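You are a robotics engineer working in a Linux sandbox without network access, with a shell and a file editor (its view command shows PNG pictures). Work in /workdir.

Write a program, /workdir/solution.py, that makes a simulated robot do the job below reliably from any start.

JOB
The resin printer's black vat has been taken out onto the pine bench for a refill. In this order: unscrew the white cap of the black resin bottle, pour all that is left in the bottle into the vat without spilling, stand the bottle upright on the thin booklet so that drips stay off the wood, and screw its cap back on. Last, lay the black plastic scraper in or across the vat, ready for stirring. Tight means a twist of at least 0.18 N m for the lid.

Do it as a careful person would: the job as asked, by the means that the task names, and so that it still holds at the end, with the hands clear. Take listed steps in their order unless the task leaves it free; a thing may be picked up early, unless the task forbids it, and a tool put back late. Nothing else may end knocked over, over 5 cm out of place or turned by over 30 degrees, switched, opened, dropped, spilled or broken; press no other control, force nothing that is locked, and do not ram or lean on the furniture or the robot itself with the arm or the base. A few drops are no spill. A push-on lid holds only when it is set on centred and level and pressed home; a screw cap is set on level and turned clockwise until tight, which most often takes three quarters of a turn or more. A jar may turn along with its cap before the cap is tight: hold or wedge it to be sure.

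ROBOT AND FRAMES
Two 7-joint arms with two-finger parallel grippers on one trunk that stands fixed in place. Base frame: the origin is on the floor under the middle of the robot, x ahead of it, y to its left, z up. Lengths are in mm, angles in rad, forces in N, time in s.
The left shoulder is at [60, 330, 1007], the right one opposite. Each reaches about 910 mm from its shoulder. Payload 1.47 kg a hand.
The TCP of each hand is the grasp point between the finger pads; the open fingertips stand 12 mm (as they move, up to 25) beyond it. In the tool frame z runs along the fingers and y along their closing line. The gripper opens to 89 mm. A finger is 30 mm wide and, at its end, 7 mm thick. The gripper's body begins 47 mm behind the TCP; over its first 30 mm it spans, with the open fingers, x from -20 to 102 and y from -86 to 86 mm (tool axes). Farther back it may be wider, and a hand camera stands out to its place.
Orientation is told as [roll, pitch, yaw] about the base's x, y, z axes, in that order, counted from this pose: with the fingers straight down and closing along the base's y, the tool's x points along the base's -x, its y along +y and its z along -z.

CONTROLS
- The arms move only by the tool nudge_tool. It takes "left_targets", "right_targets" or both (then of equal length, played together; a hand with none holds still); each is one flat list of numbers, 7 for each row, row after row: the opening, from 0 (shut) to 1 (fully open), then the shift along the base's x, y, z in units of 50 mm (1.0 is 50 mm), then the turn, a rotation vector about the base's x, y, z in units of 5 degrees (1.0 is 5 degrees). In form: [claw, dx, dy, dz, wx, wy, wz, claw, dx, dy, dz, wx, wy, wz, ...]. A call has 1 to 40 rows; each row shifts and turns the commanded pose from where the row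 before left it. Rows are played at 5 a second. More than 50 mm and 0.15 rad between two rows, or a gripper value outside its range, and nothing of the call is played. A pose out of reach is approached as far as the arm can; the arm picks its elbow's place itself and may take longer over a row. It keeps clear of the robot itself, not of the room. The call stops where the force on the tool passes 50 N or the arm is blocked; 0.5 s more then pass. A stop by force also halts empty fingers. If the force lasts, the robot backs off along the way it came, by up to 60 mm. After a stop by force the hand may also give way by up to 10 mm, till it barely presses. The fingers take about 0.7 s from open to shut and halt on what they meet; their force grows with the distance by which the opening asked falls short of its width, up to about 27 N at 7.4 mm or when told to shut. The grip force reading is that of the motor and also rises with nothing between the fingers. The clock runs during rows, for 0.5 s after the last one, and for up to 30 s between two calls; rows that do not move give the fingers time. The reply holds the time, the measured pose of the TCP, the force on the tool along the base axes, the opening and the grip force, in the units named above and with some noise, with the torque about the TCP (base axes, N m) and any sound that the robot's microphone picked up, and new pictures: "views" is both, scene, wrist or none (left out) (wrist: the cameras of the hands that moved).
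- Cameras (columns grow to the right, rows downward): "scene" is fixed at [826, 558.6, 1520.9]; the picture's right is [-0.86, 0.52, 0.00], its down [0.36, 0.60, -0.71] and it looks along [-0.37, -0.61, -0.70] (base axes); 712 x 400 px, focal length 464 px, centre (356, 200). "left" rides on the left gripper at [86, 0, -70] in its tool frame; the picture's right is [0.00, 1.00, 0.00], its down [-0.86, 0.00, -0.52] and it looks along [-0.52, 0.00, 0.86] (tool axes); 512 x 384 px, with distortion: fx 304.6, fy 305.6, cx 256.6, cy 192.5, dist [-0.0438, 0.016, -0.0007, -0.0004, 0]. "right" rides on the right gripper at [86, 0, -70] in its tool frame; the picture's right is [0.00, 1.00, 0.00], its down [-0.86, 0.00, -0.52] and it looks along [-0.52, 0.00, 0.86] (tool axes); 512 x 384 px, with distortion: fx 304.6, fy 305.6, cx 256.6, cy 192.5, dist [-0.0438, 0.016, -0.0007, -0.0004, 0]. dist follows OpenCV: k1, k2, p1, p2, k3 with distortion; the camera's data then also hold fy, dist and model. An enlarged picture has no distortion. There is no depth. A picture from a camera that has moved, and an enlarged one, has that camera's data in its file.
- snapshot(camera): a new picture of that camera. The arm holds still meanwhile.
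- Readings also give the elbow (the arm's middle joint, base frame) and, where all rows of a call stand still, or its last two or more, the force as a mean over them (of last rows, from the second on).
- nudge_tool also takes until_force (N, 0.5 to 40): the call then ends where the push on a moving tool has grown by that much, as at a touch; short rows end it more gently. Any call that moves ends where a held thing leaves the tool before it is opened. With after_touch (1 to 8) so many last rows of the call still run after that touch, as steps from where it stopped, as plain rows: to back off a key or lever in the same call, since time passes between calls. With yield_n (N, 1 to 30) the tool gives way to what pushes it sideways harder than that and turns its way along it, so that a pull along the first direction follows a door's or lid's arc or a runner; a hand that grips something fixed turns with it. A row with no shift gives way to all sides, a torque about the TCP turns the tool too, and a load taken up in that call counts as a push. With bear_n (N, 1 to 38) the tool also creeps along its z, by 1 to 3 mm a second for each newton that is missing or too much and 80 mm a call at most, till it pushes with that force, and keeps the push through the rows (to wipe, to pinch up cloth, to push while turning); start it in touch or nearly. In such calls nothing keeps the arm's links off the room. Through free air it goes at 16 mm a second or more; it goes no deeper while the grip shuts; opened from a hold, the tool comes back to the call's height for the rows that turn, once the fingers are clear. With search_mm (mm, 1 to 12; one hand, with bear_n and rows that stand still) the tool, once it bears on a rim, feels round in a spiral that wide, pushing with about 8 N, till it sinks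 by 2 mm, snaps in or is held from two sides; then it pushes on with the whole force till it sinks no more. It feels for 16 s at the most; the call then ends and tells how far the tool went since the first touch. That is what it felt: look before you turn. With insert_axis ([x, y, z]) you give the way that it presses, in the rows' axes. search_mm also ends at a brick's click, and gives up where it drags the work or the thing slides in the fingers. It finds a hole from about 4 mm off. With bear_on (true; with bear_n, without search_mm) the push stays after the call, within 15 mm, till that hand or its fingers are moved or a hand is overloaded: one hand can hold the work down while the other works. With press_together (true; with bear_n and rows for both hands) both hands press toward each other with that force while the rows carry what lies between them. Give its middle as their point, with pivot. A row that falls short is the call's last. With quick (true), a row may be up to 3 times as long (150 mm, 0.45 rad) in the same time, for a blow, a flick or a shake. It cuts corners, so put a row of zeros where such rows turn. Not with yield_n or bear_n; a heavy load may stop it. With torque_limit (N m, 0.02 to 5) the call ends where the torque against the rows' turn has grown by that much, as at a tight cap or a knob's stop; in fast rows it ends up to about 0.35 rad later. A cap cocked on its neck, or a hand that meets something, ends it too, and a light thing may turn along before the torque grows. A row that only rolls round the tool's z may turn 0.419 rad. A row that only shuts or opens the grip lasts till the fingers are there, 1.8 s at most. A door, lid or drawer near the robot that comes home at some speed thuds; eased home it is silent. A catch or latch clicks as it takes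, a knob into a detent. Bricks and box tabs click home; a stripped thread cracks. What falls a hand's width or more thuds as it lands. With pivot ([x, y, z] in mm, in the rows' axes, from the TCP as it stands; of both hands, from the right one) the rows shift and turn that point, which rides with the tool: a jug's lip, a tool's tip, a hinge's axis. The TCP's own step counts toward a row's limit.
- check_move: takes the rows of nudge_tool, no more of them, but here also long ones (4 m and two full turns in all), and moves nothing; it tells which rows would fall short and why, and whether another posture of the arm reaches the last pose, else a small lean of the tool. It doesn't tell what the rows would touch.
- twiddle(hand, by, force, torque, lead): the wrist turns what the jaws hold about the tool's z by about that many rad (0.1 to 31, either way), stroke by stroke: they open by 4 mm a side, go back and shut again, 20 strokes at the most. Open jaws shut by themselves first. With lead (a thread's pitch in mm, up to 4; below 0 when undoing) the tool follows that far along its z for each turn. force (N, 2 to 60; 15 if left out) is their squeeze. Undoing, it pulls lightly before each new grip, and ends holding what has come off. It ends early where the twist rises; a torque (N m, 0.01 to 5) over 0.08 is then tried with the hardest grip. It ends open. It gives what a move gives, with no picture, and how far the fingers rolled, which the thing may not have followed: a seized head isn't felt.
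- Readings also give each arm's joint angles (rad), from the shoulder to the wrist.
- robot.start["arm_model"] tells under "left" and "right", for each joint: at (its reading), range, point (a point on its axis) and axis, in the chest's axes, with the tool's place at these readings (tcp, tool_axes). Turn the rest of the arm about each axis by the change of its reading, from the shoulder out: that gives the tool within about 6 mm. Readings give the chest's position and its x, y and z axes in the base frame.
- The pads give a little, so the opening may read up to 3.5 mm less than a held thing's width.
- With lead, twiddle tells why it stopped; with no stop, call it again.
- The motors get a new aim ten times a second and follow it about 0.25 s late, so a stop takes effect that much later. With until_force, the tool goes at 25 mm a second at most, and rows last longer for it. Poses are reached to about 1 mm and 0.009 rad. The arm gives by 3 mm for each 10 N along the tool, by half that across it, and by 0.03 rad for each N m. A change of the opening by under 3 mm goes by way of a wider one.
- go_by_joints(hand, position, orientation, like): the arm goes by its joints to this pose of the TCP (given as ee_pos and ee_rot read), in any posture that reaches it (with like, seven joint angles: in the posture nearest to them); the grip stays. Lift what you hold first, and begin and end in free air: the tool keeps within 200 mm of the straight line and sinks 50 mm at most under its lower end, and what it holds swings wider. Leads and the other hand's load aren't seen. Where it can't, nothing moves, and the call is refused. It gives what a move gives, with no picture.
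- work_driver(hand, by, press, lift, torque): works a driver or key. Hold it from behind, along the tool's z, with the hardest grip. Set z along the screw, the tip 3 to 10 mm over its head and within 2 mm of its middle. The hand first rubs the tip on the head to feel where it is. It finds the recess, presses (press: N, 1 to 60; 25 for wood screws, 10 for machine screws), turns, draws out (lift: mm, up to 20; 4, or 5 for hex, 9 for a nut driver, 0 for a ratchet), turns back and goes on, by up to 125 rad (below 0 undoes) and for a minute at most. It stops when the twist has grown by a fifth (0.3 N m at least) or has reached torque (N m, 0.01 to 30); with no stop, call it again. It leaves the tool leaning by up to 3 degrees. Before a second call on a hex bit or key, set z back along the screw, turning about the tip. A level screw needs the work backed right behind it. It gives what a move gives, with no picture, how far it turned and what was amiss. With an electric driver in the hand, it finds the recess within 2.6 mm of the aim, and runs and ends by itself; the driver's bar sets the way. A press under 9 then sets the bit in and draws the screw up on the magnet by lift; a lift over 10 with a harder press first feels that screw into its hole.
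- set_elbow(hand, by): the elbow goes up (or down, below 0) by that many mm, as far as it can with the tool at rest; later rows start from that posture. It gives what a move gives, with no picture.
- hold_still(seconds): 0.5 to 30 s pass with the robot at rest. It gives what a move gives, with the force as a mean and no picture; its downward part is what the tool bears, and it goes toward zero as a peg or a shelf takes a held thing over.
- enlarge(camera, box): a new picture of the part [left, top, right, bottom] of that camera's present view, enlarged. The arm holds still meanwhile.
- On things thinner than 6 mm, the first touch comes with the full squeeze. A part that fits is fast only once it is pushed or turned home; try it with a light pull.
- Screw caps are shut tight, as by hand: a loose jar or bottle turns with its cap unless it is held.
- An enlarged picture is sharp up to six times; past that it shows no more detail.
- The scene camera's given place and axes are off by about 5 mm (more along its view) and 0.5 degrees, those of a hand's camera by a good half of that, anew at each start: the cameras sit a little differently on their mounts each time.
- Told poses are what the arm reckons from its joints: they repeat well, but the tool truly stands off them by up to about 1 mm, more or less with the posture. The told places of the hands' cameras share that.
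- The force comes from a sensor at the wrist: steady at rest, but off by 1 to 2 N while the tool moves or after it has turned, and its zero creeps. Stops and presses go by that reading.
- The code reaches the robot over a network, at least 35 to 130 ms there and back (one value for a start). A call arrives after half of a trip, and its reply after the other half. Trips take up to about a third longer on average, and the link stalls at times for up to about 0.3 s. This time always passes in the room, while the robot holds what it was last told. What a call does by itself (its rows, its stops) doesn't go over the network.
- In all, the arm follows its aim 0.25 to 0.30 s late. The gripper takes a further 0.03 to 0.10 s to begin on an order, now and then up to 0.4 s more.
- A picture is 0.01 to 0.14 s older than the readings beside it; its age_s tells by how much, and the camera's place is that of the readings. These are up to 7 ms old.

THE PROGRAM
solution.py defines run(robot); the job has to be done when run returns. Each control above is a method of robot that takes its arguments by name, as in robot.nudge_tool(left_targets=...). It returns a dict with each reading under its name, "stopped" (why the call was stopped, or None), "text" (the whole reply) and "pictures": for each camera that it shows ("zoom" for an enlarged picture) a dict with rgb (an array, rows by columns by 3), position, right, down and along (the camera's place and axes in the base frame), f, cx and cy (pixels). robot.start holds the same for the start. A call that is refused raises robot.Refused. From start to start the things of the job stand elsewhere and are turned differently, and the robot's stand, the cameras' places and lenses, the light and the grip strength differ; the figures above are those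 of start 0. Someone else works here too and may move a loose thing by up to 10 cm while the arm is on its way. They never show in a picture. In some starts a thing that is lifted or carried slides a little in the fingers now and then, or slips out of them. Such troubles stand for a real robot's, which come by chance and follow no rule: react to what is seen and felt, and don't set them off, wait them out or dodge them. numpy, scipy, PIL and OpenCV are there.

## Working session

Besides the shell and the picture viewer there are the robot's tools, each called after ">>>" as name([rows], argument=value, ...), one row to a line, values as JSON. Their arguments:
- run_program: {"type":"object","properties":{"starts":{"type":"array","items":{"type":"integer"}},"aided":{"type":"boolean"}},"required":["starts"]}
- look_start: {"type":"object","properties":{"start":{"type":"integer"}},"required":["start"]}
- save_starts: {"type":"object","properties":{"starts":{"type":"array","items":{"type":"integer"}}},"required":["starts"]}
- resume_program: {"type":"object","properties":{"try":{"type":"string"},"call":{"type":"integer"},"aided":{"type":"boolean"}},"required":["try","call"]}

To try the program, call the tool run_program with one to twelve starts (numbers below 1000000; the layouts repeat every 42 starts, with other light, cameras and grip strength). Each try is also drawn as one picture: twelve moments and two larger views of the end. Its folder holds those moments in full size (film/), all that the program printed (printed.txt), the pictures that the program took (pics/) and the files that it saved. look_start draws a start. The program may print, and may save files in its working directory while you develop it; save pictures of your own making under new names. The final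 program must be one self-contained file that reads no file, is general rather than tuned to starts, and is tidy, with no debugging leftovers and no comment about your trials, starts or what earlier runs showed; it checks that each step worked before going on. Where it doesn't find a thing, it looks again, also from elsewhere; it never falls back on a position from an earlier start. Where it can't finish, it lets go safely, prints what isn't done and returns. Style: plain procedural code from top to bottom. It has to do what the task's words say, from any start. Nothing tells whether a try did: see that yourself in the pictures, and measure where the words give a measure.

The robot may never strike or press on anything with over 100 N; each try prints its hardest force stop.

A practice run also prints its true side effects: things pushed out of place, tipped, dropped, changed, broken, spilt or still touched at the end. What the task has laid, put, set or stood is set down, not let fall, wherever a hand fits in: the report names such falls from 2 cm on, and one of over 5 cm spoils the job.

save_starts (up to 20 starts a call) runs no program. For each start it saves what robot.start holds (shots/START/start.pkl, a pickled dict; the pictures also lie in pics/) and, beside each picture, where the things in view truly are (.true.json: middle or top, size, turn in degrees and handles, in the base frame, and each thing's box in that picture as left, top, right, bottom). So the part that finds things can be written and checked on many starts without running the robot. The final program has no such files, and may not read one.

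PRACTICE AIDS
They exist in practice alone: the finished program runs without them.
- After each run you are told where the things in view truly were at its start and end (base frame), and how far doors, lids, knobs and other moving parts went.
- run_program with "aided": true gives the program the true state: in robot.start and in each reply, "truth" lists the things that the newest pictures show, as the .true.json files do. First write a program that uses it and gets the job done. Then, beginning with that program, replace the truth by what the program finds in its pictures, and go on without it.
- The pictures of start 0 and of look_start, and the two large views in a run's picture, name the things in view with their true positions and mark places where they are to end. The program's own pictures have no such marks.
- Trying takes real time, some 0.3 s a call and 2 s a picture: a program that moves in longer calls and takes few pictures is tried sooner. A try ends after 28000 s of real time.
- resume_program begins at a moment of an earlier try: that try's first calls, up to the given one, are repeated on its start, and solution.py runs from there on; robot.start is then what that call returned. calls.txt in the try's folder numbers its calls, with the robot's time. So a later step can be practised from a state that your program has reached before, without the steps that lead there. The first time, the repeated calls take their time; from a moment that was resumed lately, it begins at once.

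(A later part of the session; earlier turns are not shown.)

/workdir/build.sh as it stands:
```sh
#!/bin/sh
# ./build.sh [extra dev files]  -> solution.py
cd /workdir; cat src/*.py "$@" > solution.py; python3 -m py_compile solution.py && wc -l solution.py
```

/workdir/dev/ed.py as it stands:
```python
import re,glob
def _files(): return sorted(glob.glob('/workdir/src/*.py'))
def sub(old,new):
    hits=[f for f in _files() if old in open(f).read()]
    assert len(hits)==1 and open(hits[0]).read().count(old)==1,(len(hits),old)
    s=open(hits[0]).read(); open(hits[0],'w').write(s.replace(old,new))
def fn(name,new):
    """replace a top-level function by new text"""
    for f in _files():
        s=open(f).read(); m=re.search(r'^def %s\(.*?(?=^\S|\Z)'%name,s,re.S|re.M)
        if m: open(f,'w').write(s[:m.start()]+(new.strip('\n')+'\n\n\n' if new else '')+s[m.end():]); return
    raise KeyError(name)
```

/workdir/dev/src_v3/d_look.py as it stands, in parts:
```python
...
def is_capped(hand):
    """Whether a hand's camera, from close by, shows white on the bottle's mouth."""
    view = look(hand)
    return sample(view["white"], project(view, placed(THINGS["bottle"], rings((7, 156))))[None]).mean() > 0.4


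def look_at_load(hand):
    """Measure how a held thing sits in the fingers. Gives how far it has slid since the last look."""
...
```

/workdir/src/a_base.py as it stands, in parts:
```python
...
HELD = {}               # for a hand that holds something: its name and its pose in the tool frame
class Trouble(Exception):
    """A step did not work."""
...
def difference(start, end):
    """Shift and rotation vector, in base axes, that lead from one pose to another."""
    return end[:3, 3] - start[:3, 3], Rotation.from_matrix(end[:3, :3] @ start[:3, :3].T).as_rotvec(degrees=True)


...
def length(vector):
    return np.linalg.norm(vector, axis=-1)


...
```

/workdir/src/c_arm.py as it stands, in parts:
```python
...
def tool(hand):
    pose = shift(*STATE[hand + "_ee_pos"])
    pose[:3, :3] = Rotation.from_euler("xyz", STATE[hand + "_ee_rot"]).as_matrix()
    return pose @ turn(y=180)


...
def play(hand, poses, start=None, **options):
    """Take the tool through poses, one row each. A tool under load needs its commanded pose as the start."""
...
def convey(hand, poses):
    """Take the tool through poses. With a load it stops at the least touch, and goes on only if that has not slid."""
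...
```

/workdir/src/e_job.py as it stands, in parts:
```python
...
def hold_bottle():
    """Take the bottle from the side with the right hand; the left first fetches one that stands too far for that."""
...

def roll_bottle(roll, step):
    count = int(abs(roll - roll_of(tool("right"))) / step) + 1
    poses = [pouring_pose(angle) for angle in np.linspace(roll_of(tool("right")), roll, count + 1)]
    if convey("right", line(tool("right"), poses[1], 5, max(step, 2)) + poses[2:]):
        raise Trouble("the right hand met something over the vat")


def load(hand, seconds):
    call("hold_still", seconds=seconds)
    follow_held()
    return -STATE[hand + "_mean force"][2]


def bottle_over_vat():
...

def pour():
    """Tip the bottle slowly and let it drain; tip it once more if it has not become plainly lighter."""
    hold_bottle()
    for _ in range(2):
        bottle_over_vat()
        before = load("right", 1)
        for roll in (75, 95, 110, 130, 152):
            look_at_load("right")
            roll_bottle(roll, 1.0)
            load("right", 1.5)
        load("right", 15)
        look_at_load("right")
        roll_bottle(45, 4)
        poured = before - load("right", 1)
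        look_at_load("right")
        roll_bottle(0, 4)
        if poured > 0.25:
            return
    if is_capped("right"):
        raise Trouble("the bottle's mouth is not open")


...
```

>>> resume_program(try="026_start11", call=103, aided=true)

```text
start 11: the program ran to its end; ended at 453 s after 191 calls; force stops 0; side effects: resin bottle is still touched; picture: runs/028_start11/film.png
truly, at the start (base frame, mm): resin bottle middle [887.0, 159.0, 859.0], turned 102.0 degrees; resin vat middle [620.0, 50.0, 795.0], turned 90.0 degrees; booklet middle [645.0, -206.0, 782.0], turned 62.0 degrees; plastic scraper middle [900.0, -131.0, 786.0], turned 96.0 degrees
truly, at the end (base frame, mm): resin bottle middle [608.0, 58.0, 904.0], turned 99.0 degrees; resin vat middle [620.0, 50.0, 795.0], turned 90.0 degrees; booklet middle [645.0, -206.0, 782.0], turned 62.0 degrees; plastic scraper middle [869.0, -149.0, 786.0], turned 160.0 degrees; lid middle [616.0, 216.0, 788.0], turned 22.0 degrees; wash and cure station mode dial middle [939.0, 150.0, 844.0], turned to -0.0 degrees (shut 0.0, open 70.0); wash and cure station start button middle [947.0, -5.0, 832.0], slid to -0.0 (shut 0.0, open 3.0); plywood card middle [737.0, 372.0, 806.0], turned 1.0 degrees; plywood card middle [740.0, 373.0, 802.0], turned 1.0 degrees; plywood card middle [740.0, 373.0, 798.0], turned -1.0 degrees; plywood card middle [737.0, 372.0, 790.0], turned -1.0 degrees; plywood card middle [738.0, 371.0, 786.0], turned 0.0 degrees; plywood card middle [740.0, 374.0, 794.0], turned 0.0 degrees; plywood card middle [740.0, 372.0, 782.0], turned 1.0 degrees; wash and cure station power switch middle [945.0, -60.0, 826.0], turned to -7.0 degrees (shut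 -7.0, open 7.0); wash and cure station door middle [951.0, 52.0, 1127.0], turned to 0.0 degrees (shut 0.0, open 110.0)
truly, parts that move: tile case front clasp turns from 0 (shut) to 60 (open) degrees: -0 at the start, -0 to -0 on the way, -0 at the end; wash and cure station door turns from 0 (shut) to 110 (open) degrees: 0 at the start, 0 to 0 on the way, 0 at the end; wash and cure station power switch turns from -7 (shut) to 7 (open) degrees: -7 at the start, -7 to -7 on the way, -7 at the end; wash and cure station start button slides from 0 (shut) to 3 (open) mm: -0 at the start, -0 to -0 on the way, -0 at the end; wash and cure station mode dial turns from 0 (shut) to 70 (open) degrees: -0 at the start, -0 to -0 on the way, -0 at the end; resin printer print button slides from 0 (shut) to 3 (open) mm: -0 at the start, -0 to -0 on the way, -0 at the end
park cap: the cap was not found
park cap: the cap was not found
park cap: the cap was not found
True True
```

```bash
cd /workdir; A=1 ./lg 028_start11 0 200 | grep -A6 "> locate cap" | cut -c1-140 | head -40; ./lg 028_start11 125 160 | cut -c1-120 | head -50
```

```text
 > locate cap _ 1000
 < search ((0.28,<555,-155,780 h0 t0>),(0.14,<555,328,780 h0 t0>),(0.13,<672,445,780 h0 t0>)) 
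 < fit (<557,-150,780 h1 t0>,0.19,1.00) 
 < fit (<559,334,780 h0 t0>,0.59,0.00) 
 < fit (<668,430,780 h2 t0>,2.00,0.19) 
 < False cap <620,81,830 h-20 t0> ERR [ 1.1 -1.2 45.8]
 > travel left <560,230,1160 h-15 t49>
--
 > locate cap _ 1000
 < search ((0.18,<555,-158,780 h0 t0>),(0.14,<555,328,780 h0 t0>),(0.13,<672,445,780 h0 t0>)) 
 < fit (<555,-152,780 h-0 t0>,0.13,1.00) 
 < fit (<558,333,780 h0 t0>,0.63,0.00) 
 < fit (<668,430,780 h-1 t0>,2.00,0.20) 
 < False cap <620,81,830 h-20 t0> ERR [ 1.1 -1.2 45.8]
 > travel left <620,110,1160 h-58 t55>
--
 > locate cap _ 1000
 < search ((0.38,<576,124,780 h0 t0>),(0.21,<672,445,780 h0 t0>),(0.17,<702,445,780 h0 t0>)) 
 < fit (<572,120,784 h-2 t0>,0.31,0.91) 
 < fit (<667,430,780 h1 t0>,1.00,0.34) 
 < fit (<703,431,780 h-0 t0>,1.00,0.20) 
 < False cap <620,81,830 h-20 t0> ERR [ 1.1 -1.2 45.8]
 > travel left <560,230,1160 h-15 t49>
--
 > locate cap _ 1000
 < search ((0.16,<672,445,780 h0 t0>),(0.15,<558,-269,780 h0 t0>),(0.15,<555,-146,780 h0 t0>)) 
 < fit (<668,430,780 h-1 t0>,1.36,0.29) 
 < fit (<558,-286,780 h-0 t0>,1.00,0.10) 
 < fit (<550,-145,780 h0 t0>,0.70,0.06) 
 < False cap <620,81,830 h-20 t0> ERR [ 1.1 -1.2 45.8]
 > travel left <560,230,1160 h-15 t49>
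--
 > locate cap _ 1000
 < search ((0.22,<672,445,780 h0 t0>),(0.22,<720,445,780 h0 t0>),(0.13,<750,445,780 h0 t0>)) 
 < fit (<667,430,780 h1 t0>,1.00,0.34) 
 < fit (<719,431,780 h0 t0>,1.00,0.19) 
 < fit (<743,432,780 h1 t0>,1.04,0.19) 
 < False cap <620,81,830 h-20 t0> ERR [ 1.1 -1.2 45.8]
 !! find Trouble('the cap was not found')
--
 [125] l <618,82,809 h-24 t0> F[-0.4,-0.1,-0.2] w55.5 
 < True cap <618,82,784 h4 t0> ERR [-1.3 -0.2 0. ]
 [127] l <618,83,809 h-24 t0> F[-0.36,0.11,-0.02] w34.8 
 < 3 cap <617,83,782 h4 t0> ERR [-2.1 1.1 -2. ] [-0.7 0.1 27.1]
 > carry left _ 16
 [129] l <618,82,829 h-24 t0> F[0.3,0.1,-0.2] w34.8 
 < 2 cap <618,82,803 h4 t0> ERR [-0.8 0.4 -1.3] [ 0.6 -0.1 26.5]
 [131] l <554,111,899 h-24 t0> F[0.09,0.24,0.15] w34.8 
 < 1 cap <554,111,872 h4 t0> ERR [-1.7 0.3 -1.7] [ 0.3 0. 26.9]
 [133] l <545,229,900 h50 t0> F[-0.34,-0.15,-0.38] w34.8 
 < 1 cap <545,231,873 h78 t0> ERR [-1. -0.5 -1.2] [ 1. -0.5 26.8]
 [135] l <614,216,823 h50 t0> F[0.2,0.05,0.2] w34.8 
 < 0 cap <614,217,796 h78 t0> ERR [-0.8 -0.1 -1.9] [ 0.9 -0.4 26.6]
 > set_down left <614,215,807 h50 t0>
 [137] l <614,215,823 h50 t1> F[-0.01,-0.18,0.13] w34.8 
 [138] l <615,215,805 h50 t0> F[0.0,-0.3,0.2] w34.8 STOP 12 force on the
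 [139] l <615,215,805 h50 t0> F[0.14,-0.11,0.0] w56.1 
 [140] l <614,215,870 h50 t0> F[0.11,0.01,-0.14] w56.1 
 [141] l <560,230,1161 h-14 t49> F[-0.45,1.04,0.43] w56.1 
 [142] go_b l <560,229,1160 h-15 t49> F[-0.4,1.1,0.1] w56.1 
> pour
 > take bottle _
 [143] go_b r <560,-220,1130 h28 t80> F[-0.2,0.6,0.1] w88.8 
 [144] r <560,-220,1130 h28 t80> F[-0.04,0.61,0.24] w88.8 
 [145] r <645,142,888 h55 t80> F[0.33,0.5,-0.35] w88.8 
 < True bottle <708,227,780 h7 t0> ERR [1.7 1.5 0. ]
 [147] r <666,168,882 h55 t80> F[0.32,0.41,-0.07] w88.8 
 < True bottle <707,226,780 h9 t0> ERR [1.2 1.2 0. ]
 [149] r <677,182,878 h55 t80> F[-0.2,-0.1,0.1] w88.8 
 < True bottle <707,227,780 h11 t0> ERR [1.5 1.5 0. ]
 [151] r <687,197,876 h55 t80> F[0.2,0.4,0.2] w88.8 
 < True bottle <708,226,780 h10 t0> ERR [1.6 1.3 0. ]
 [153] r <698,212,871 h55 t80> F[0.1,0.0,0.0] w88.8 
 < True bottle <707,226,780 h2 t0> ERR [1.5 1.1 0. ]
 [155] r <708,227,868 h55 t80> F[-0.3,0.0,-0.2] w88.8 
 < True bottle <707,226,780 h4 t0> ERR [1.3 1.1 0. ]
 [157] r <708,227,868 h55 t80> F[-0.23,-0.02,0.01] w69.3 
 < 1 bottle <707,227,779 h4 t0> ERR [ 1.4 1.7 -0.6] [-87.6 -0.5 15.1]
 < True vat <617,52,780 h91 t0> ERR [-3.4 1.6 0. ] 0.6
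 < watch True 
 > carry right _ 0
 [160] r <708,226,887 h55 t80> F[0.0,0.3,-1.1] w69.3 
```

```bash
cd /workdir; ./build.sh dev/hook.py; cat dev/ends.py dev/yaws.py | head -50
```

```text
1617 solution.py
import sys,glob,pickle,numpy as np,re
for r in sys.argv[1:]:
  for d in sorted(glob.glob(f'/workdir/runs/{r}*')):
    fs=sorted(glob.glob(d+'/c*.pkl')); T=pickle.load(open(fs[-1],'rb'))['true']; T0=pickle.load(open(fs[3],'rb'))['true']
    L=open(d+'/log.txt').read()
    if 'resin bottle' not in T or '> tighten_cap' not in L: print(d[14:],'-'); continue
    n=int(re.search(r'\[(\d+)\] snap',L[L.index('> tighten_cap'):]).group(1)); T1=pickle.load(open(f'{d}/c{n:03d}.pkl','rb'))['true']
    b,k=T['resin bottle'],T['booklet']
    print(d[14:],'booklet',k['centre'][:2],'moved',np.subtract(k['centre'],T0['booklet']['centre'])[:2],k['yaw']-T0['booklet']['yaw'],'bottle off',np.subtract(T1['resin bottle']['centre'],k['centre'])[:2],'->',np.subtract(b['centre'],k['centre'])[:2],'strokes',L.count('> screw_stroke'),re.search(r'screwing_plan (\S+)',L).group(1))
import sys,glob,re,pickle
for d in sorted(sum([glob.glob(f'/workdir/runs/{a}*') for a in sys.argv[1:]],[])):
    try: s=open(d+'/log.txt').read(); s=s[s.index('> tighten_cap'):]
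    except Exception: continue
    o=[]
    for m in re.finditer(r'> screw_stroke \S+ \S+ \S+ (\d+).*\n *\[(\d+)\] snap(?s:.*?)< screw_stroke (\w)',s):
        t=pickle.load(open(f'{d}/c{int(m[2]):03d}.pkl','rb'))['true']
        if not t: break
        hs=re.findall(r' h(-?\d+) t\d+> F.*w3\d',m[0]); o.append(f"{(t['lid']['yaw']-t['resin bottle']['yaw'])%360:.0f}/b{t['resin bottle']['yaw']:.0f} -{m[1]}{m[3]}{int(hs[0])-int(hs[-1])}->")
    t=pickle.load(open(sorted(glob.glob(d+'/c*.pkl'))[-1],'rb'))['true']
    if t: print(d[14:],' '.join(o),f"{(t['lid']['yaw']-t['resin bottle']['yaw'])%360:.0f}/b{t['resin bottle']['yaw']:.0f}")
```

>>> run_program(starts=[42,43,44,45,46,47,48,49,50,51,25], aided=true)

```text
start 42: the program ran to its end; ended at 522 s after 285 calls; force stops 0; side effects: none; picture: runs/029_start42/film.png
truly, at the start (base frame, mm): resin bottle middle [685.0, 228.0, 859.0], turned 125.0 degrees; resin vat middle [620.0, 50.0, 795.0], turned 90.0 degrees; booklet middle [699.0, -214.0, 782.0], turned 67.0 degrees; plastic scraper middle [784.0, 0.0, 786.0], turned -74.0 degrees; lid middle [685.0, 228.0, 933.0], turned 125.0 degrees
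truly, at the end (base frame, mm): resin bottle middle [689.0, -211.0, 863.0], turned 76.0 degrees; resin vat middle [620.0, 50.0, 795.0], turned 90.0 degrees; booklet middle [696.0, -213.0, 782.0], turned 66.0 degrees; plastic scraper middle [619.0, 55.0, 793.0], turned 91.0 degrees; lid middle [689.0, -211.0, 938.0], turned 80.0 degrees; tile case front clasp middle [806.0, 493.0, 966.0], turned to -0.0 degrees (shut 0.0, open 60.0); plywood card middle [737.0, 372.0, 806.0], turned 1.0 degrees; plywood card middle [740.0, 373.0, 802.0], turned 1.0 degrees; plywood card middle [740.0, 373.0, 798.0], turned -1.0 degrees; wash and cure station door middle [951.0, 52.0, 1127.0], turned to 0.0 degrees (shut 0.0, open 110.0); plywood card middle [740.0, 374.0, 794.0], turned 0.0 degrees; wooden tile middle [762.0, 543.0, 938.0], turned -8.0 degrees; plywood card middle [737.0, 372.0, 790.0], turned -1.0 degrees; plywood card middle [738.0, 371.0, 786.0], turned 0.0 degrees; plywood card middle [740.0, 372.0, 782.0], turned 1.0 degrees
truly, parts that move: tile case front clasp turns from 0 (shut) to 60 (open) degrees: -0 at the start, -0 to -0 on the way, -0 at the end; wash and cure station door turns from 0 (shut) to 110 (open) degrees: 0 at the start, 0 to 0 on the way, 0 at the end; wash and cure station mode dial turns from 0 (shut) to 70 (open) degrees: -0 at the start, -0 to -0 on the way, -0 at the end; wash and cure station start button slides from 0 (shut) to 3 (open) mm: -0 at the start, -0 to -0 on the way, -0 at the end; wash and cure station power switch turns from -7 (shut) to 7 (open) degrees: -7 at the start, -7 to -7 on the way, -7 at the end; resin printer print button slides from 0 (shut) to 3 (open) mm: -0 at the start, -0 to -0 on the way, -0 at the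 end
calls 285 time 521.5

start 43: the program ran to its end; ended at 478 s after 261 calls; force stops 0; side effects: none; picture: runs/029_start43/film.png
truly, at the start (base frame, mm): resin bottle middle [798.0, 116.0, 859.0], turned 3.0 degrees; resin vat middle [620.0, 100.0, 795.0], turned 90.0 degrees; booklet middle [752.0, -156.0, 782.0], turned -135.0 degrees; plastic scraper middle [776.0, -5.0, 786.0], turned 0.0 degrees
truly, at the end (base frame, mm): resin bottle middle [749.0, -153.0, 863.0], turned -31.0 degrees; resin vat middle [620.0, 100.0, 795.0], turned 90.0 degrees; booklet middle [750.0, -156.0, 782.0], turned -135.0 degrees; plastic scraper middle [621.0, 98.0, 793.0], turned 91.0 degrees; lid middle [749.0, -153.0, 938.0], turned -25.0 degrees; wash and cure station door middle [951.0, 102.0, 1127.0], turned to 0.0 degrees (shut 0.0, open 110.0); plywood card middle [737.0, 422.0, 806.0], turned 1.0 degrees; plywood card middle [740.0, 423.0, 802.0], turned 1.0 degrees; plywood card middle [740.0, 423.0, 798.0], turned -1.0 degrees
truly, parts that move: wash and cure station door turns from 0 (shut) to 110 (open) degrees: 0 at the start, 0 to 0 on the way, 0 at the end; wash and cure station start button slides from 0 (shut) to 3 (open) mm: -0 at the start, -0 to -0 on the way, -0 at the end; wash and cure station power switch turns from -7 (shut) to 7 (open) degrees: -7 at the start, -7 to -7 on the way, -7 at the end; wash and cure station mode dial turns from 0 (shut) to 70 (open) degrees: -0 at the start, -0 to -0 on the way, -0 at the end; resin printer print button slides from 0 (shut) to 3 (open) mm: -0 at the start, -0 to -0 on the way, -0 at the end; tile case front clasp turns from 0 (shut) to 60 (open) degrees: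 -0 at the start, -0 to -0 on the way, -0 at the end
calls 261 time 477.1

start 44: the program ran to its end; ended at 535 s after 278 calls; force stops 0; side effects: none; picture: runs/029_start44/film.png
truly, at the start (base frame, mm): resin bottle middle [706.0, 185.0, 859.0], turned 13.0 degrees; resin vat middle [570.0, 50.0, 795.0], turned 90.0 degrees; booklet middle [736.0, -193.0, 782.0], turned -168.0 degrees; plastic scraper middle [792.0, -14.0, 786.0], turned -175.0 degrees; wooden tile middle [719.0, 591.0, 938.0], turned -8.0 degrees; wooden tile middle [712.0, 543.0, 938.0], turned -8.0 degrees
truly, at the end (base frame, mm): resin bottle middle [723.0, -192.0, 863.0], turned -42.0 degrees; resin vat middle [570.0, 50.0, 795.0], turned 90.0 degrees; booklet middle [733.0, -192.0, 782.0], turned -169.0 degrees; plastic scraper middle [569.0, 52.0, 793.0], turned -90.0 degrees; lid middle [723.0, -192.0, 938.0], turned -30.0 degrees; wash and cure station door middle [901.0, 52.0, 1127.0], turned to 0.0 degrees (shut 0.0, open 110.0); plywood card middle [687.0, 372.0, 806.0], turned 1.0 degrees; plywood card middle [690.0, 373.0, 802.0], turned 1.0 degrees; plywood card middle [690.0, 373.0, 798.0], turned -1.0 degrees; plywood card middle [687.0, 372.0, 790.0], turned -1.0 degrees; plywood card middle [688.0, 371.0, 786.0], turned 0.0 degrees; plywood card middle [690.0, 372.0, 782.0], turned 1.0 degrees
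truly, parts that move: wash and cure station door turns from 0 (shut) to 110 (open) degrees: 0 at the start, 0 to 0 on the way, 0 at the end; tile case front clasp turns from 0 (shut) to 60 (open) degrees: -0 at the start, -0 to -0 on the way, -0 at the end; wash and cure station mode dial turns from 0 (shut) to 70 (open) degrees: -0 at the start, -0 to -0 on the way, -0 at the end; wash and cure station start button slides from 0 (shut) to 3 (open) mm: -0 at the start, -0 to -0 on the way, -0 at the end; wash and cure station power switch turns from -7 (shut) to 7 (open) degrees: -7 at the start, -7 to -7 on the way, -7 at the end; resin printer print button slides from 0 (shut) to 3 (open) mm: -0 at the start, -0 to -0 on the way, -0 at the end
calls 278 time 533.8

start 45: the program ran to its end; ended at 503 s after 300 calls; force stops 0; side effects: none; picture: runs/029_start45/film.png
truly, at the start (base frame, mm): resin bottle middle [691.0, 78.0, 859.0], turned -94.0 degrees; resin vat middle [570.0, 0.0, 795.0], turned 90.0 degrees; booklet middle [595.0, -226.0, 782.0], turned -1.0 degrees; plastic scraper middle [763.0, -68.0, 786.0], turned -95.0 degrees; lid middle [691.0, 78.0, 933.0], turned -94.0 degrees
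truly, at the end (base frame, mm): resin bottle middle [579.0, -230.0, 863.0], turned 176.0 degrees; resin vat middle [570.0, 0.0, 795.0], turned 90.0 degrees; booklet middle [591.0, -227.0, 782.0], turned -3.0 degrees; plastic scraper middle [570.0, 3.0, 793.0], turned -90.0 degrees; lid middle [579.0, -230.0, 938.0], turned -176.0 degrees; tile case front clasp middle [756.0, 443.0, 966.0], turned to -0.0 degrees (shut 0.0, open 60.0); wooden tile middle [712.0, 493.0, 938.0], turned -8.0 degrees; plywood card middle [687.0, 322.0, 806.0], turned 1.0 degrees; plywood card middle [690.0, 323.0, 802.0], turned 1.0 degrees; wooden tile middle [762.0, 486.0, 938.0], turned -8.0 degrees; clear tile case lid middle [765.0, 510.0, 973.0], turned -8.0 degrees; plywood card middle [690.0, 323.0, 798.0], turned -1.0 degrees; plywood card middle [690.0, 324.0, 794.0], turned 0.0 degrees; plywood card middle [687.0, 322.0, 790.0], turned -1.0 degrees; plywood card middle [688.0, 321.0, 786.0], turned 0.0 degrees; plywood card middle [690.0, 322.0, 782.0], turned 1.0 degrees
truly, parts that move: wash and cure station door turns from 0 (shut) to 110 (open) degrees: 0 at the start, 0 to 0 on the way, 0 at the end; wash and cure station mode dial turns from 0 (shut) to 70 (open) degrees: -0 at the start, -0 to -0 on the way, -0 at the end; tile case front clasp turns from 0 (shut) to 60 (open) degrees: -0 at the start, -0 to -0 on the way, -0 at the end; wash and cure station start button slides from 0 (shut) to 3 (open) mm: -0 at the start, -0 to -0 on the way, -0 at the end; wash and cure station power switch turns from -7 (shut) to 7 (open) degrees: -7 at the start, -7 to -7 on the way, -7 at the end; resin printer print button slides from 0 (shut) to 3 (open) mm: -0 at the start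, -0 to -0 on the way, -0 at the end
calls 300 time 502.5

start 46: the program ran to its end; ended at 518 s after 280 calls; force stops 0; side effects: none; picture: runs/029_start46/film.png
truly, at the start (base frame, mm): resin bottle middle [824.0, 137.0, 859.0], turned 29.0 degrees; resin vat middle [644.0, 115.0, 795.0], turned 82.0 degrees; booklet middle [691.0, -198.0, 782.0], turned -19.0 degrees; plastic scraper middle [776.0, -55.0, 786.0], turned 0.0 degrees
truly, at the end (base frame, mm): resin bottle middle [688.0, -191.0, 863.0], turned -11.0 degrees; resin vat middle [644.0, 115.0, 795.0], turned 82.0 degrees; booklet middle [688.0, -197.0, 782.0], turned -20.0 degrees; plastic scraper middle [643.0, 117.0, 793.0], turned 83.0 degrees; lid middle [688.0, -191.0, 938.0], turned -14.0 degrees; plywood card middle [737.0, 372.0, 806.0], turned 1.0 degrees; plywood card middle [740.0, 373.0, 802.0], turned 1.0 degrees; plywood card middle [740.0, 373.0, 798.0], turned -1.0 degrees; wash and cure station door middle [951.0, 52.0, 1127.0], turned to 0.0 degrees (shut 0.0, open 110.0); plywood card middle [740.0, 374.0, 794.0], turned 0.0 degrees; plywood card middle [737.0, 372.0, 790.0], turned -1.0 degrees; plywood card middle [738.0, 371.0, 786.0], turned 0.0 degrees; plywood card middle [740.0, 372.0, 782.0], turned 1.0 degrees
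truly, parts that move: wash and cure station door turns from 0 (shut) to 110 (open) degrees: 0 at the start, 0 to 0 on the way, 0 at the end; wash and cure station mode dial turns from 0 (shut) to 70 (open) degrees: -0 at the start, -0 to -0 on the way, -0 at the end; wash and cure station start button slides from 0 (shut) to 3 (open) mm: -0 at the start, -0 to -0 on the way, -0 at the end; wash and cure station power switch turns from -7 (shut) to 7 (open) degrees: -7 at the start, -7 to -7 on the way, -7 at the end; resin printer print button slides from 0 (shut) to 3 (open) mm: -0 at the start, -0 to -0 on the way, -0 at the end; tile case front clasp turns from 0 (shut) to 60 (open) degrees: -0 at the start, -0 to -0 on the way, -0 at the end
calls 280 time 517.0

start 47: the program ran to its end; ended at 573 s after 337 calls; force stops 0; side effects: none; picture: runs/029_start47/film.png
truly, at the start (base frame, mm): resin bottle middle [754.0, 174.0, 859.0], turned 127.0 degrees; resin vat middle [620.0, 50.0, 795.0], turned 90.0 degrees; booklet middle [732.0, -210.0, 782.0], turned -82.0 degrees; plastic scraper middle [894.0, -156.0, 786.0], turned -86.0 degrees; lid middle [754.0, 174.0, 933.0], turned 127.0 degrees
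truly, at the end (base frame, mm): resin bottle middle [723.0, -209.0, 863.0], turned 82.0 degrees; resin vat middle [620.0, 50.0, 795.0], turned 90.0 degrees; booklet middle [729.0, -209.0, 782.0], turned -83.0 degrees; plastic scraper middle [618.0, 55.0, 793.0], turned -90.0 degrees; lid middle [723.0, -209.0, 938.0], turned 91.0 degrees; tile case front clasp middle [806.0, 493.0, 966.0], turned to -0.0 degrees (shut 0.0, open 60.0); plywood card middle [737.0, 372.0, 806.0], turned 1.0 degrees; plywood card middle [740.0, 373.0, 802.0], turned 1.0 degrees; plywood card middle [740.0, 373.0, 798.0], turned -1.0 degrees; wash and cure station door middle [951.0, 52.0, 1127.0], turned to 0.0 degrees (shut 0.0, open 110.0); plywood card middle [740.0, 374.0, 794.0], turned 0.0 degrees; wooden tile middle [762.0, 543.0, 938.0], turned -8.0 degrees; plywood card middle [737.0, 372.0, 790.0], turned -1.0 degrees; plywood card middle [738.0, 371.0, 786.0], turned 0.0 degrees; plywood card middle [740.0, 372.0, 782.0], turned 1.0 degrees
truly, parts that move: tile case front clasp turns from 0 (shut) to 60 (open) degrees: -0 at the start, -0 to -0 on the way, -0 at the end; wash and cure station door turns from 0 (shut) to 110 (open) degrees: 0 at the start, 0 to 0 on the way, 0 at the end; wash and cure station power switch turns from -7 (shut) to 7 (open) degrees: -7 at the start, -7 to -7 on the way, -7 at the end; wash and cure station start button slides from 0 (shut) to 3 (open) mm: -0 at the start, -0 to -0 on the way, -0 at the end; wash and cure station mode dial turns from 0 (shut) to 70 (open) degrees: -0 at the start, -0 to -0 on the way, -0 at the end; resin printer print button slides from 0 (shut) to 3 (open) mm: -0 at the start, -0 to -0 on the way, -0 at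 the end
calls 337 time 572.7

start 48: the program ran to its end; ended at 560 s after 306 calls; force stops 0; side effects: none; picture: runs/029_start48/film.png
truly, at the start (base frame, mm): resin bottle middle [611.0, 252.0, 859.0], turned 156.0 degrees; resin vat middle [620.0, 50.0, 795.0], turned 90.0 degrees; booklet middle [645.0, -147.0, 782.0], turned -159.0 degrees; plastic scraper middle [860.0, -19.0, 786.0], turned 40.0 degrees; lid middle [611.0, 252.0, 933.0], turned 156.0 degrees
truly, at the end (base frame, mm): resin bottle middle [632.0, -145.0, 863.0], turned 84.0 degrees; resin vat middle [620.0, 50.0, 795.0], turned 90.0 degrees; booklet middle [642.0, -147.0, 782.0], turned -160.0 degrees; plastic scraper middle [619.0, 54.0, 793.0], turned 91.0 degrees; lid middle [632.0, -145.0, 938.0], turned 88.0 degrees; tile case front clasp middle [806.0, 493.0, 966.0], turned to -0.0 degrees (shut 0.0, open 60.0); plywood card middle [737.0, 372.0, 806.0], turned 1.0 degrees; plywood card middle [740.0, 373.0, 802.0], turned 1.0 degrees; plywood card middle [740.0, 373.0, 798.0], turned -1.0 degrees; wash and cure station door middle [951.0, 52.0, 1127.0], turned to 0.0 degrees (shut 0.0, open 110.0); plywood card middle [740.0, 374.0, 794.0], turned 0.0 degrees; wooden tile middle [762.0, 543.0, 938.0], turned -8.0 degrees; plywood card middle [737.0, 372.0, 790.0], turned -1.0 degrees; plywood card middle [738.0, 371.0, 786.0], turned 0.0 degrees; plywood card middle [740.0, 372.0, 782.0], turned 1.0 degrees
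truly, parts that move: tile case front clasp turns from 0 (shut) to 60 (open) degrees: -0 at the start, -0 to -0 on the way, -0 at the end; wash and cure station door turns from 0 (shut) to 110 (open) degrees: 0 at the start, 0 to 0 on the way, 0 at the end; wash and cure station start button slides from 0 (shut) to 3 (open) mm: -0 at the start, -0 to -0 on the way, -0 at the end; wash and cure station power switch turns from -7 (shut) to 7 (open) degrees: -7 at the start, -7 to -7 on the way, -7 at the end; wash and cure station mode dial turns from 0 (shut) to 70 (open) degrees: -0 at the start, -0 to -0 on the way, -0 at the end
calls 306 time 559.6

start 49: the program ran to its end; ended at 536 s after 281 calls; force stops 0; side effects: none; picture: runs/029_start49/film.png
truly, at the start (base frame, mm): resin bottle middle [597.0, 228.0, 859.0], turned 17.0 degrees; resin vat middle [620.0, 50.0, 795.0], turned 90.0 degrees; booklet middle [637.0, -177.0, 782.0], turned 64.0 degrees; plastic scraper middle [832.0, -141.0, 786.0], turned 139.0 degrees; lid middle [597.0, 228.0, 933.0], turned 17.0 degrees
truly, at the end (base frame, mm): resin bottle middle [624.0, -172.0, 863.0], turned -47.0 degrees; resin vat middle [620.0, 50.0, 795.0], turned 90.0 degrees; booklet middle [633.0, -176.0, 782.0], turned 62.0 degrees; plastic scraper middle [621.0, 47.0, 793.0], turned -90.0 degrees; lid middle [624.0, -172.0, 938.0], turned -43.0 degrees; plywood card middle [737.0, 372.0, 806.0], turned 1.0 degrees; plywood card middle [740.0, 373.0, 802.0], turned 1.0 degrees; plywood card middle [740.0, 373.0, 798.0], turned -1.0 degrees; wash and cure station door middle [951.0, 52.0, 1127.0], turned to 0.0 degrees (shut 0.0, open 110.0); plywood card middle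 [740.0, 374.0, 794.0], turned 0.0 degrees; plywood card middle [737.0, 372.0, 790.0], turned -1.0 degrees; plywood card middle [738.0, 371.0, 786.0], turned 0.0 degrees; plywood card middle [740.0, 372.0, 782.0], turned 1.0 degrees
truly, parts that move: wash and cure station door turns from 0 (shut) to 110 (open) degrees: 0 at the start, 0 to 0 on the way, 0 at the end; wash and cure station mode dial turns from 0 (shut) to 70 (open) degrees: -0 at the start, -0 to -0 on the way, -0 at the end; wash and cure station start button slides from 0 (shut) to 3 (open) mm: -0 at the start, -0 to -0 on the way, -0 at the end; wash and cure station power switch turns from -7 (shut) to 7 (open) degrees: -7 at the start, -7 to -7 on the way, -7 at the end; resin printer print button slides from 0 (shut) to 3 (open) mm: -0 at the start, -0 to -0 on the way, -0 at the end; tile case front clasp turns from 0 (shut) to 60 (open) degrees: -0 at the start, -0 to -0 on the way, -0 at the end
calls 281 time 535.0

start 50: the program ran to its end; ended at 459 s after 264 calls; force stops 0; side effects: none; picture: runs/029_start50/film.png
truly, at the start (base frame, mm): resin bottle middle [704.0, 212.0, 859.0], turned 118.0 degrees; resin vat middle [620.0, 50.0, 795.0], turned 90.0 degrees; booklet middle [755.0, -197.0, 782.0], turned 37.0 degrees; plastic scraper middle [819.0, -37.0, 786.0], turned -175.0 degrees; lid middle [704.0, 212.0, 933.0], turned 118.0 degrees
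truly, at the end (base frame, mm): resin bottle middle [745.0, -196.0, 863.0], turned 73.0 degrees; resin vat middle [620.0, 50.0, 795.0], turned 90.0 degrees; booklet middle [752.0, -197.0, 782.0], turned 37.0 degrees; plastic scraper middle [617.0, 53.0, 793.0], turned -90.0 degrees; lid middle [745.0, -196.0, 938.0], turned 79.0 degrees; tile case front clasp middle [806.0, 493.0, 966.0], turned to -0.0 degrees (shut 0.0, open 60.0); plywood card middle [737.0, 372.0, 806.0], turned 1.0 degrees; plywood card middle [740.0, 373.0, 802.0], turned 1.0 degrees; plywood card middle [740.0, 373.0, 798.0], turned -1.0 degrees; wash and cure station door middle [951.0, 52.0, 1127.0], turned to 0.0 degrees (shut 0.0, open 110.0); plywood card middle [740.0, 374.0, 794.0], turned 0.0 degrees; wooden tile middle [762.0, 543.0, 938.0], turned -8.0 degrees; plywood card middle [737.0, 372.0, 790.0], turned -1.0 degrees; plywood card middle [738.0, 371.0, 786.0], turned 0.0 degrees; plywood card middle [740.0, 372.0, 782.0], turned 1.0 degrees
truly, parts that move: tile case front clasp turns from 0 (shut) to 60 (open) degrees: -0 at the start, -0 to -0 on the way, -0 at the end; wash and cure station door turns from 0 (shut) to 110 (open) degrees: 0 at the start, 0 to 0 on the way, 0 at the end; wash and cure station mode dial turns from 0 (shut) to 70 (open) degrees: -0 at the start, -0 to -0 on the way, -0 at the end; wash and cure station start button slides from 0 (shut) to 3 (open) mm: -0 at the start, -0 to -0 on the way, -0 at the end; wash and cure station power switch turns from -7 (shut) to 7 (open) degrees: -7 at the start, -7 to -7 on the way, -7 at the end; resin printer print button slides from 0 (shut) to 3 (open) mm: -0 at the start, -0 to -0 on the way, -0 at the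 end
calls 264 time 458.4

start 51: the program ran to its end; ended at 537 s after 300 calls; force stops 0; side effects: none; picture: runs/029_start51/film.png
truly, at the start (base frame, mm): resin bottle middle [786.0, 299.0, 859.0], turned -43.0 degrees; resin vat middle [620.0, 100.0, 795.0], turned 90.0 degrees; booklet middle [674.0, -107.0, 782.0], turned 81.0 degrees; plastic scraper middle [862.0, -137.0, 786.0], turned 51.0 degrees
truly, at the end (base frame, mm): resin bottle middle [664.0, -106.0, 863.0], turned -94.0 degrees; resin vat middle [620.0, 100.0, 795.0], turned 90.0 degrees; booklet middle [671.0, -107.0, 782.0], turned 80.0 degrees; plastic scraper middle [620.0, 100.0, 793.0], turned 78.0 degrees; lid middle [664.0, -106.0, 938.0], turned -86.0 degrees; wash and cure station door middle [951.0, 102.0, 1127.0], turned to 0.0 degrees (shut 0.0, open 110.0); plywood card middle [737.0, 422.0, 806.0], turned 1.0 degrees; tile case front clasp middle [806.0, 543.0, 966.0], turned to -0.0 degrees (shut 0.0, open 60.0); plywood card middle [740.0, 423.0, 802.0], turned 1.0 degrees; plywood card middle [740.0, 423.0, 798.0], turned -1.0 degrees
truly, parts that move: wash and cure station door turns from 0 (shut) to 110 (open) degrees: 0 at the start, 0 to 0 on the way, 0 at the end; tile case front clasp turns from 0 (shut) to 60 (open) degrees: -0 at the start, -0 to -0 on the way, -0 at the end; wash and cure station mode dial turns from 0 (shut) to 70 (open) degrees: -0 at the start, -0 to -0 on the way, -0 at the end; resin printer print button slides from 0 (shut) to 3 (open) mm: -0 at the start, -0 to -0 on the way, -0 at the end; wash and cure station start button slides from 0 (shut) to 3 (open) mm: -0 at the start, -0 to -0 on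 the way, -0 at the end; wash and cure station power switch turns from -7 (shut) to 7 (open) degrees: -7 at the start, -7 to -7 on the way, -7 at the end
park cap: the bottle slipped in the right hand
recover: the right hand did not arrive (out of reach)
calls 300 time 536.0

start 25: the program ran to its end; ended at 703 s after 356 calls; force stops 0; side effects: none; picture: runs/029_start25/film.png
truly, at the start (base frame, mm): resin bottle middle [675.0, 232.0, 859.0], turned -14.0 degrees; resin vat middle [620.0, 50.0, 795.0], turned 90.0 degrees; booklet middle [723.0, -190.0, 782.0], turned -174.0 degrees; plastic scraper middle [825.0, 3.0, 786.0], turned -33.0 degrees; lid middle [675.0, 232.0, 933.0], turned -14.0 degrees
truly, at the end (base frame, mm): resin bottle middle [714.0, -191.0, 863.0], turned -60.0 degrees; resin vat middle [620.0, 50.0, 795.0], turned 90.0 degrees; booklet middle [720.0, -190.0, 782.0], turned -175.0 degrees; plastic scraper middle [618.0, 52.0, 793.0], turned 90.0 degrees; lid middle [714.0, -191.0, 938.0], turned -55.0 degrees; tile case front clasp middle [806.0, 493.0, 966.0], turned to -0.0 degrees (shut 0.0, open 60.0); plywood card middle [737.0, 372.0, 806.0], turned 1.0 degrees; plywood card middle [740.0, 373.0, 802.0], turned 1.0 degrees; plywood card middle [740.0, 373.0, 798.0], turned -1.0 degrees; wash and cure station door middle [951.0, 52.0, 1127.0], turned to 0.0 degrees (shut 0.0, open 110.0); plywood card middle [740.0, 374.0, 794.0], turned 0.0 degrees; wooden tile middle [762.0, 543.0, 938.0], turned -8.0 degrees; plywood card middle [737.0, 372.0, 790.0], turned -1.0 degrees; plywood card middle [738.0, 371.0, 786.0], turned 0.0 degrees; plywood card middle [740.0, 372.0, 782.0], turned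 1.0 degrees
truly, parts that move: tile case front clasp turns from 0 (shut) to 60 (open) degrees: -0 at the start, -0 to -0 on the way, -0 at the end; wash and cure station door turns from 0 (shut) to 110 (open) degrees: 0 at the start, 0 to 0 on the way, 0 at the end; wash and cure station mode dial turns from 0 (shut) to 70 (open) degrees: -0 at the start, -0 to -0 on the way, -0 at the end; wash and cure station start button slides from 0 (shut) to 3 (open) mm: -0 at the start, -0 to -0 on the way, -0 at the end; wash and cure station power switch turns from -7 (shut) to 7 (open) degrees: -7 at the start, -7 to -7 on the way, -7 at the end; resin printer print button slides from 0 (shut) to 3 (open) mm: -0 at the start, -0 to -0 on the way, -0 at the end
pour: the right hand met something over the vat
calls 356 time 701.9
```

```bash
cd /workdir; ./ctx 029_start25 "met something over" 8 6; echo; ./ctx 029_start51 "slipped" 5 30; for r in runs/029_*; do echo $r $(grep "< load" $r/log.txt | awk '{printf "%s ", $3}'); done
```

```text
 < 1 bottle <600,130,987 h103 t34> ERR [1.4 1.5 0.3] truetilt 146 [-87.8 -0.1 15.5]
 [124] t270 r <567,106,899 h16 t80> F[0.9,-1.1,-3.2] w68.7 stopped in row 22 force
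 < 5 bottle <509,164,879 h142 t76> ERR [1.3 1.8 0.5] truetilt 75 [-83.2 -1.1 13.5]
 !! pour Trouble('the right hand met something over the vat')
> recover
 < 1 bottle <509,164,879 h142 t76> ERR [1. 1.9 0.8] truetilt 75 [-83.4 -1.6 13.3]
 [127] t275 r <588,80,917 h48 t79> F[1.9,-0.4,-2.0] w68.7 stopped in row 17 force

 < 3 bottle <663,278,797 h-3 t1> ERR [ 1.6 1.6 -0.5] [-87.5 -0.2 15.1]
 [81] t134 r <664,279,921 h60 t81> F[0.06,-0.39,2.01] w46.8 stopped in row 4 force
 !! carry Trouble('the bottle slipped in the right hand')
> recover
 > catch_bottle
 < 10 bottle <664,281,779 h-3 t1> ERR [ 1.2 2. -1.1] [-140.3 -0.7 24.1]
 < 3 cap <639,376,954 h100 t0> ERR [-0.5 0.2 -0.8] [ 2.6 -0.9 26.3]
 [84] t137 r <664,279,924 h60 t81> F[0.0,-0.02,0.73] w88.8 
 [85] t140 r <615,194,935 h60 t81> F[-0.09,-0.32,0.18] w88.8 
 !! recover Trouble('the right hand did not arrive (out of reach)')
> park_cap
 > take bottle _
 [86] t141 r <615,194,935 h60 t81> F[0.02,-0.18,0.09] w88.8 
 > travel right <610,190,888 h59 t80>
 [87] t143 r <610,190,888 h59 t80> F[0.01,0.06,-0.02] w88.8 
 < True bottle <665,280,780 h-0 t0> ERR [1.2 2.5 0. ]
 [89] t144 r <628,219,882 h59 t80> F[0.32,0.08,0.01] w88.8 
 < True bottle <665,280,780 h5 t0> ERR [1. 2.2 0. ]
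runs/029_start25 -0.00 0.09 0.51 0.23 -0.02 -0.40 -0.43 1.76 -0.66 -0.42 -0.24 -0.04 -0.13 -0.27 -0.28 -0.81 -0.41 -0.16 -0.13 -0.11 -0.28 -0.20 1.73 -0.76 -0.55 -0.22 -0.00 -0.25 -0.20 -0.14 1.26
runs/029_start42 0.63 0.02 0.57 0.10 -0.43 -0.66 -0.64 1.86 -0.17 -0.32 -0.47 0.61 -0.86 -0.58 -0.72 2.88
runs/029_start43 1.72 1.87 1.02 0.85 1.15 0.81 0.82 -0.75
runs/029_start44 0.82 1.36 0.59 0.83 0.61 0.41 0.33 0.88 0.88 0.06 0.31 0.31 0.68 0.46 0.46 0.67
runs/029_start45 1.39 1.53 1.49 0.96 0.71 0.64 0.76 -0.46
runs/029_start46 1.07 1.18 1.15 0.89 0.69 0.59 0.65 0.40
runs/029_start47 1.12 1.17 0.98 0.64 0.40 0.28 0.32 1.20 0.57 0.56 0.62 0.13 0.54 0.29 0.22 1.13
runs/029_start48 0.84 1.20 1.25 0.65 0.50 0.25 0.28 0.65 0.62 0.50 -0.13 0.58 0.34 0.77 0.79 0.92
runs/029_start49 1.51 0.74 0.99 0.29 0.25 0.08 0.02 2.17 0.68 0.47 0.22 0.31 0.18 0.03 -0.03 2.12
runs/029_start50 1.24 1.29 1.25 0.83 0.27 0.34 0.42 0.65
runs/029_start51 1.18 1.07 1.24 0.82 0.62 0.42 0.39 0.52
```

```bash
cd /workdir; cat > /tmp/e.py <<'E'
exec(open('/workdir/dev/ed.py').read())
fn('convey','''def convey(hand, poses, touch=3.5):
    """Take the tool through poses. With a load it stops at a light touch, and goes on only if that has not slid."""
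    if hand not in HELD:
        return play(hand, poses)
    stopped = play(hand, poses, until_force=touch)
    if stopped and look_at_load(hand) < 7:
        done = np.argmin([length(np.concatenate(difference(tool(hand), pose))) for pose in poses])
        stopped = play(hand, poses[done:], until_force=7)
    return stopped
''')
sub("def roll_bottle(roll, step):","def roll_bottle(roll, step, touch=3.5):")
sub("max(step, 2)) + poses[2:]):","max(step, 2)) + poses[2:], touch):")
fn('pour','''def pour():
    """Tip the bottle slowly and let it drain; tip it once more if it has not become plainly lighter."""
    hold_bottle()
    for _ in range(2):
        bottle_over_vat()
        loads = [load("right", 1)]
        for roll in (75, 95, 110, 130, 152):
            look_at_load("right")
            roll_bottle(roll, 1.0)
            loads.append(load("right", 1.5))
        loads.append(load("right", 15))
        for roll in (45, 0):
            look_at_load("right")
            roll_bottle(roll, 4, touch=7)
        if np.mean(loads[:3]) - np.mean(loads[-3:]) > 0.25:
            return
    if is_capped("right"):
        raise Trouble("the bottle's mouth is not open")
''')
sub('''> 20:
        roll_bottle(0, 4)''','''> 20:
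        roll_bottle(0, 4, touch=7)''')
E
python3 /tmp/e.py; ./build.sh dev/hook.py; python3 dev/yaws.py 029 | awk '{print $1, $(NF-4), $(NF-3), $(NF-2), $(NF-1), $NF}'; python3 dev/ends.py 029 | cut -c1-150
```

```text
1615 solution.py
029_start25 10/b-57 -30T2-> 8/b-56 -32T7-> 5/b-60
029_start42 10/b88 -30T2-> 7/b89 -32F16-> 4/b76
029_start43 12/b-21 -30T2-> 9/b-20 -32F16-> 6/b-31
029_start44 14/b-27 -30T2-> 14/b-28 -32F16-> 12/b-42
029_start45 9/b-161 -30T8-> 9/b-169 -32F16-> 8/b176
029_start46 3/b1 -30T4-> 0/b0 -32T14-> 357/b-11
029_start47 14/b92 -30T3-> 12/b91 -32T12-> 9/b82
029_start48 6/b117 -30T20-> 4/b99 -32F16-> 4/b84
029_start49 5/b-24 -30T10-> 5/b-33 -32F16-> 4/b-47
029_start50 10/b87 -30T3-> 7/b87 -32F16-> 6/b73
029_start51 14/b-80 -30T3-> 10/b-80 -32F16-> 8/b-94
029_start25 booklet [720.0, -190.0] moved [-3.  0.] -1.0 bottle off [ 1. -1.] -> [-6. -1.] strokes 10 (40,11.81,28)
029_start42 booklet [696.0, -213.0] moved [-3.  1.] -1.0 bottle off [1. 0.] -> [-7.  2.] strokes 8 (40,10.39,28)
029_start43 booklet [750.0, -156.0] moved [-2.  0.] 0.0 bottle off [5. 1.] -> [-1.  3.] strokes 8 (40,14.11,28)
029_start44 booklet [733.0, -192.0] moved [-3.  1.] -1.0 bottle off [-1. -3.] -> [-10.   0.] strokes 8 (40,11.50,28)
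029_start45 booklet [591.0, -227.0] moved [-4. -1.] -2.0 bottle off [5. 0.] -> [-12.  -3.] strokes 11 (40,11.01,28)
029_start46 booklet [688.0, -197.0] moved [-3.  1.] -1.0 bottle off [7. 1.] -> [0. 6.] strokes 8 (40,11.99,28)
029_start47 booklet [729.0, -209.0] moved [-3.  1.] -1.0 bottle off [ 0. -2.] -> [-6.  0.] strokes 8 (40,10.20,28)
029_start48 booklet [642.0, -147.0] moved [-3.  0.] -1.0 bottle off [1. 2.] -> [-10.   2.] strokes 8 (40,17.55,28)
029_start49 booklet [633.0, -176.0] moved [-4.  1.] -2.0 bottle off [4. 0.] -> [-9.  4.] strokes 8 (40,14.92,28)
029_start50 booklet [752.0, -197.0] moved [-3.  0.] 0.0 bottle off [1. 0.] -> [-7.  1.] strokes 10 (40,10.85,28)
029_start51 booklet [671.0, -107.0] moved [-3.  0.] -1.0 bottle off [3. 1.] -> [-7.  1.] strokes 8 (40,20.00,28)
```

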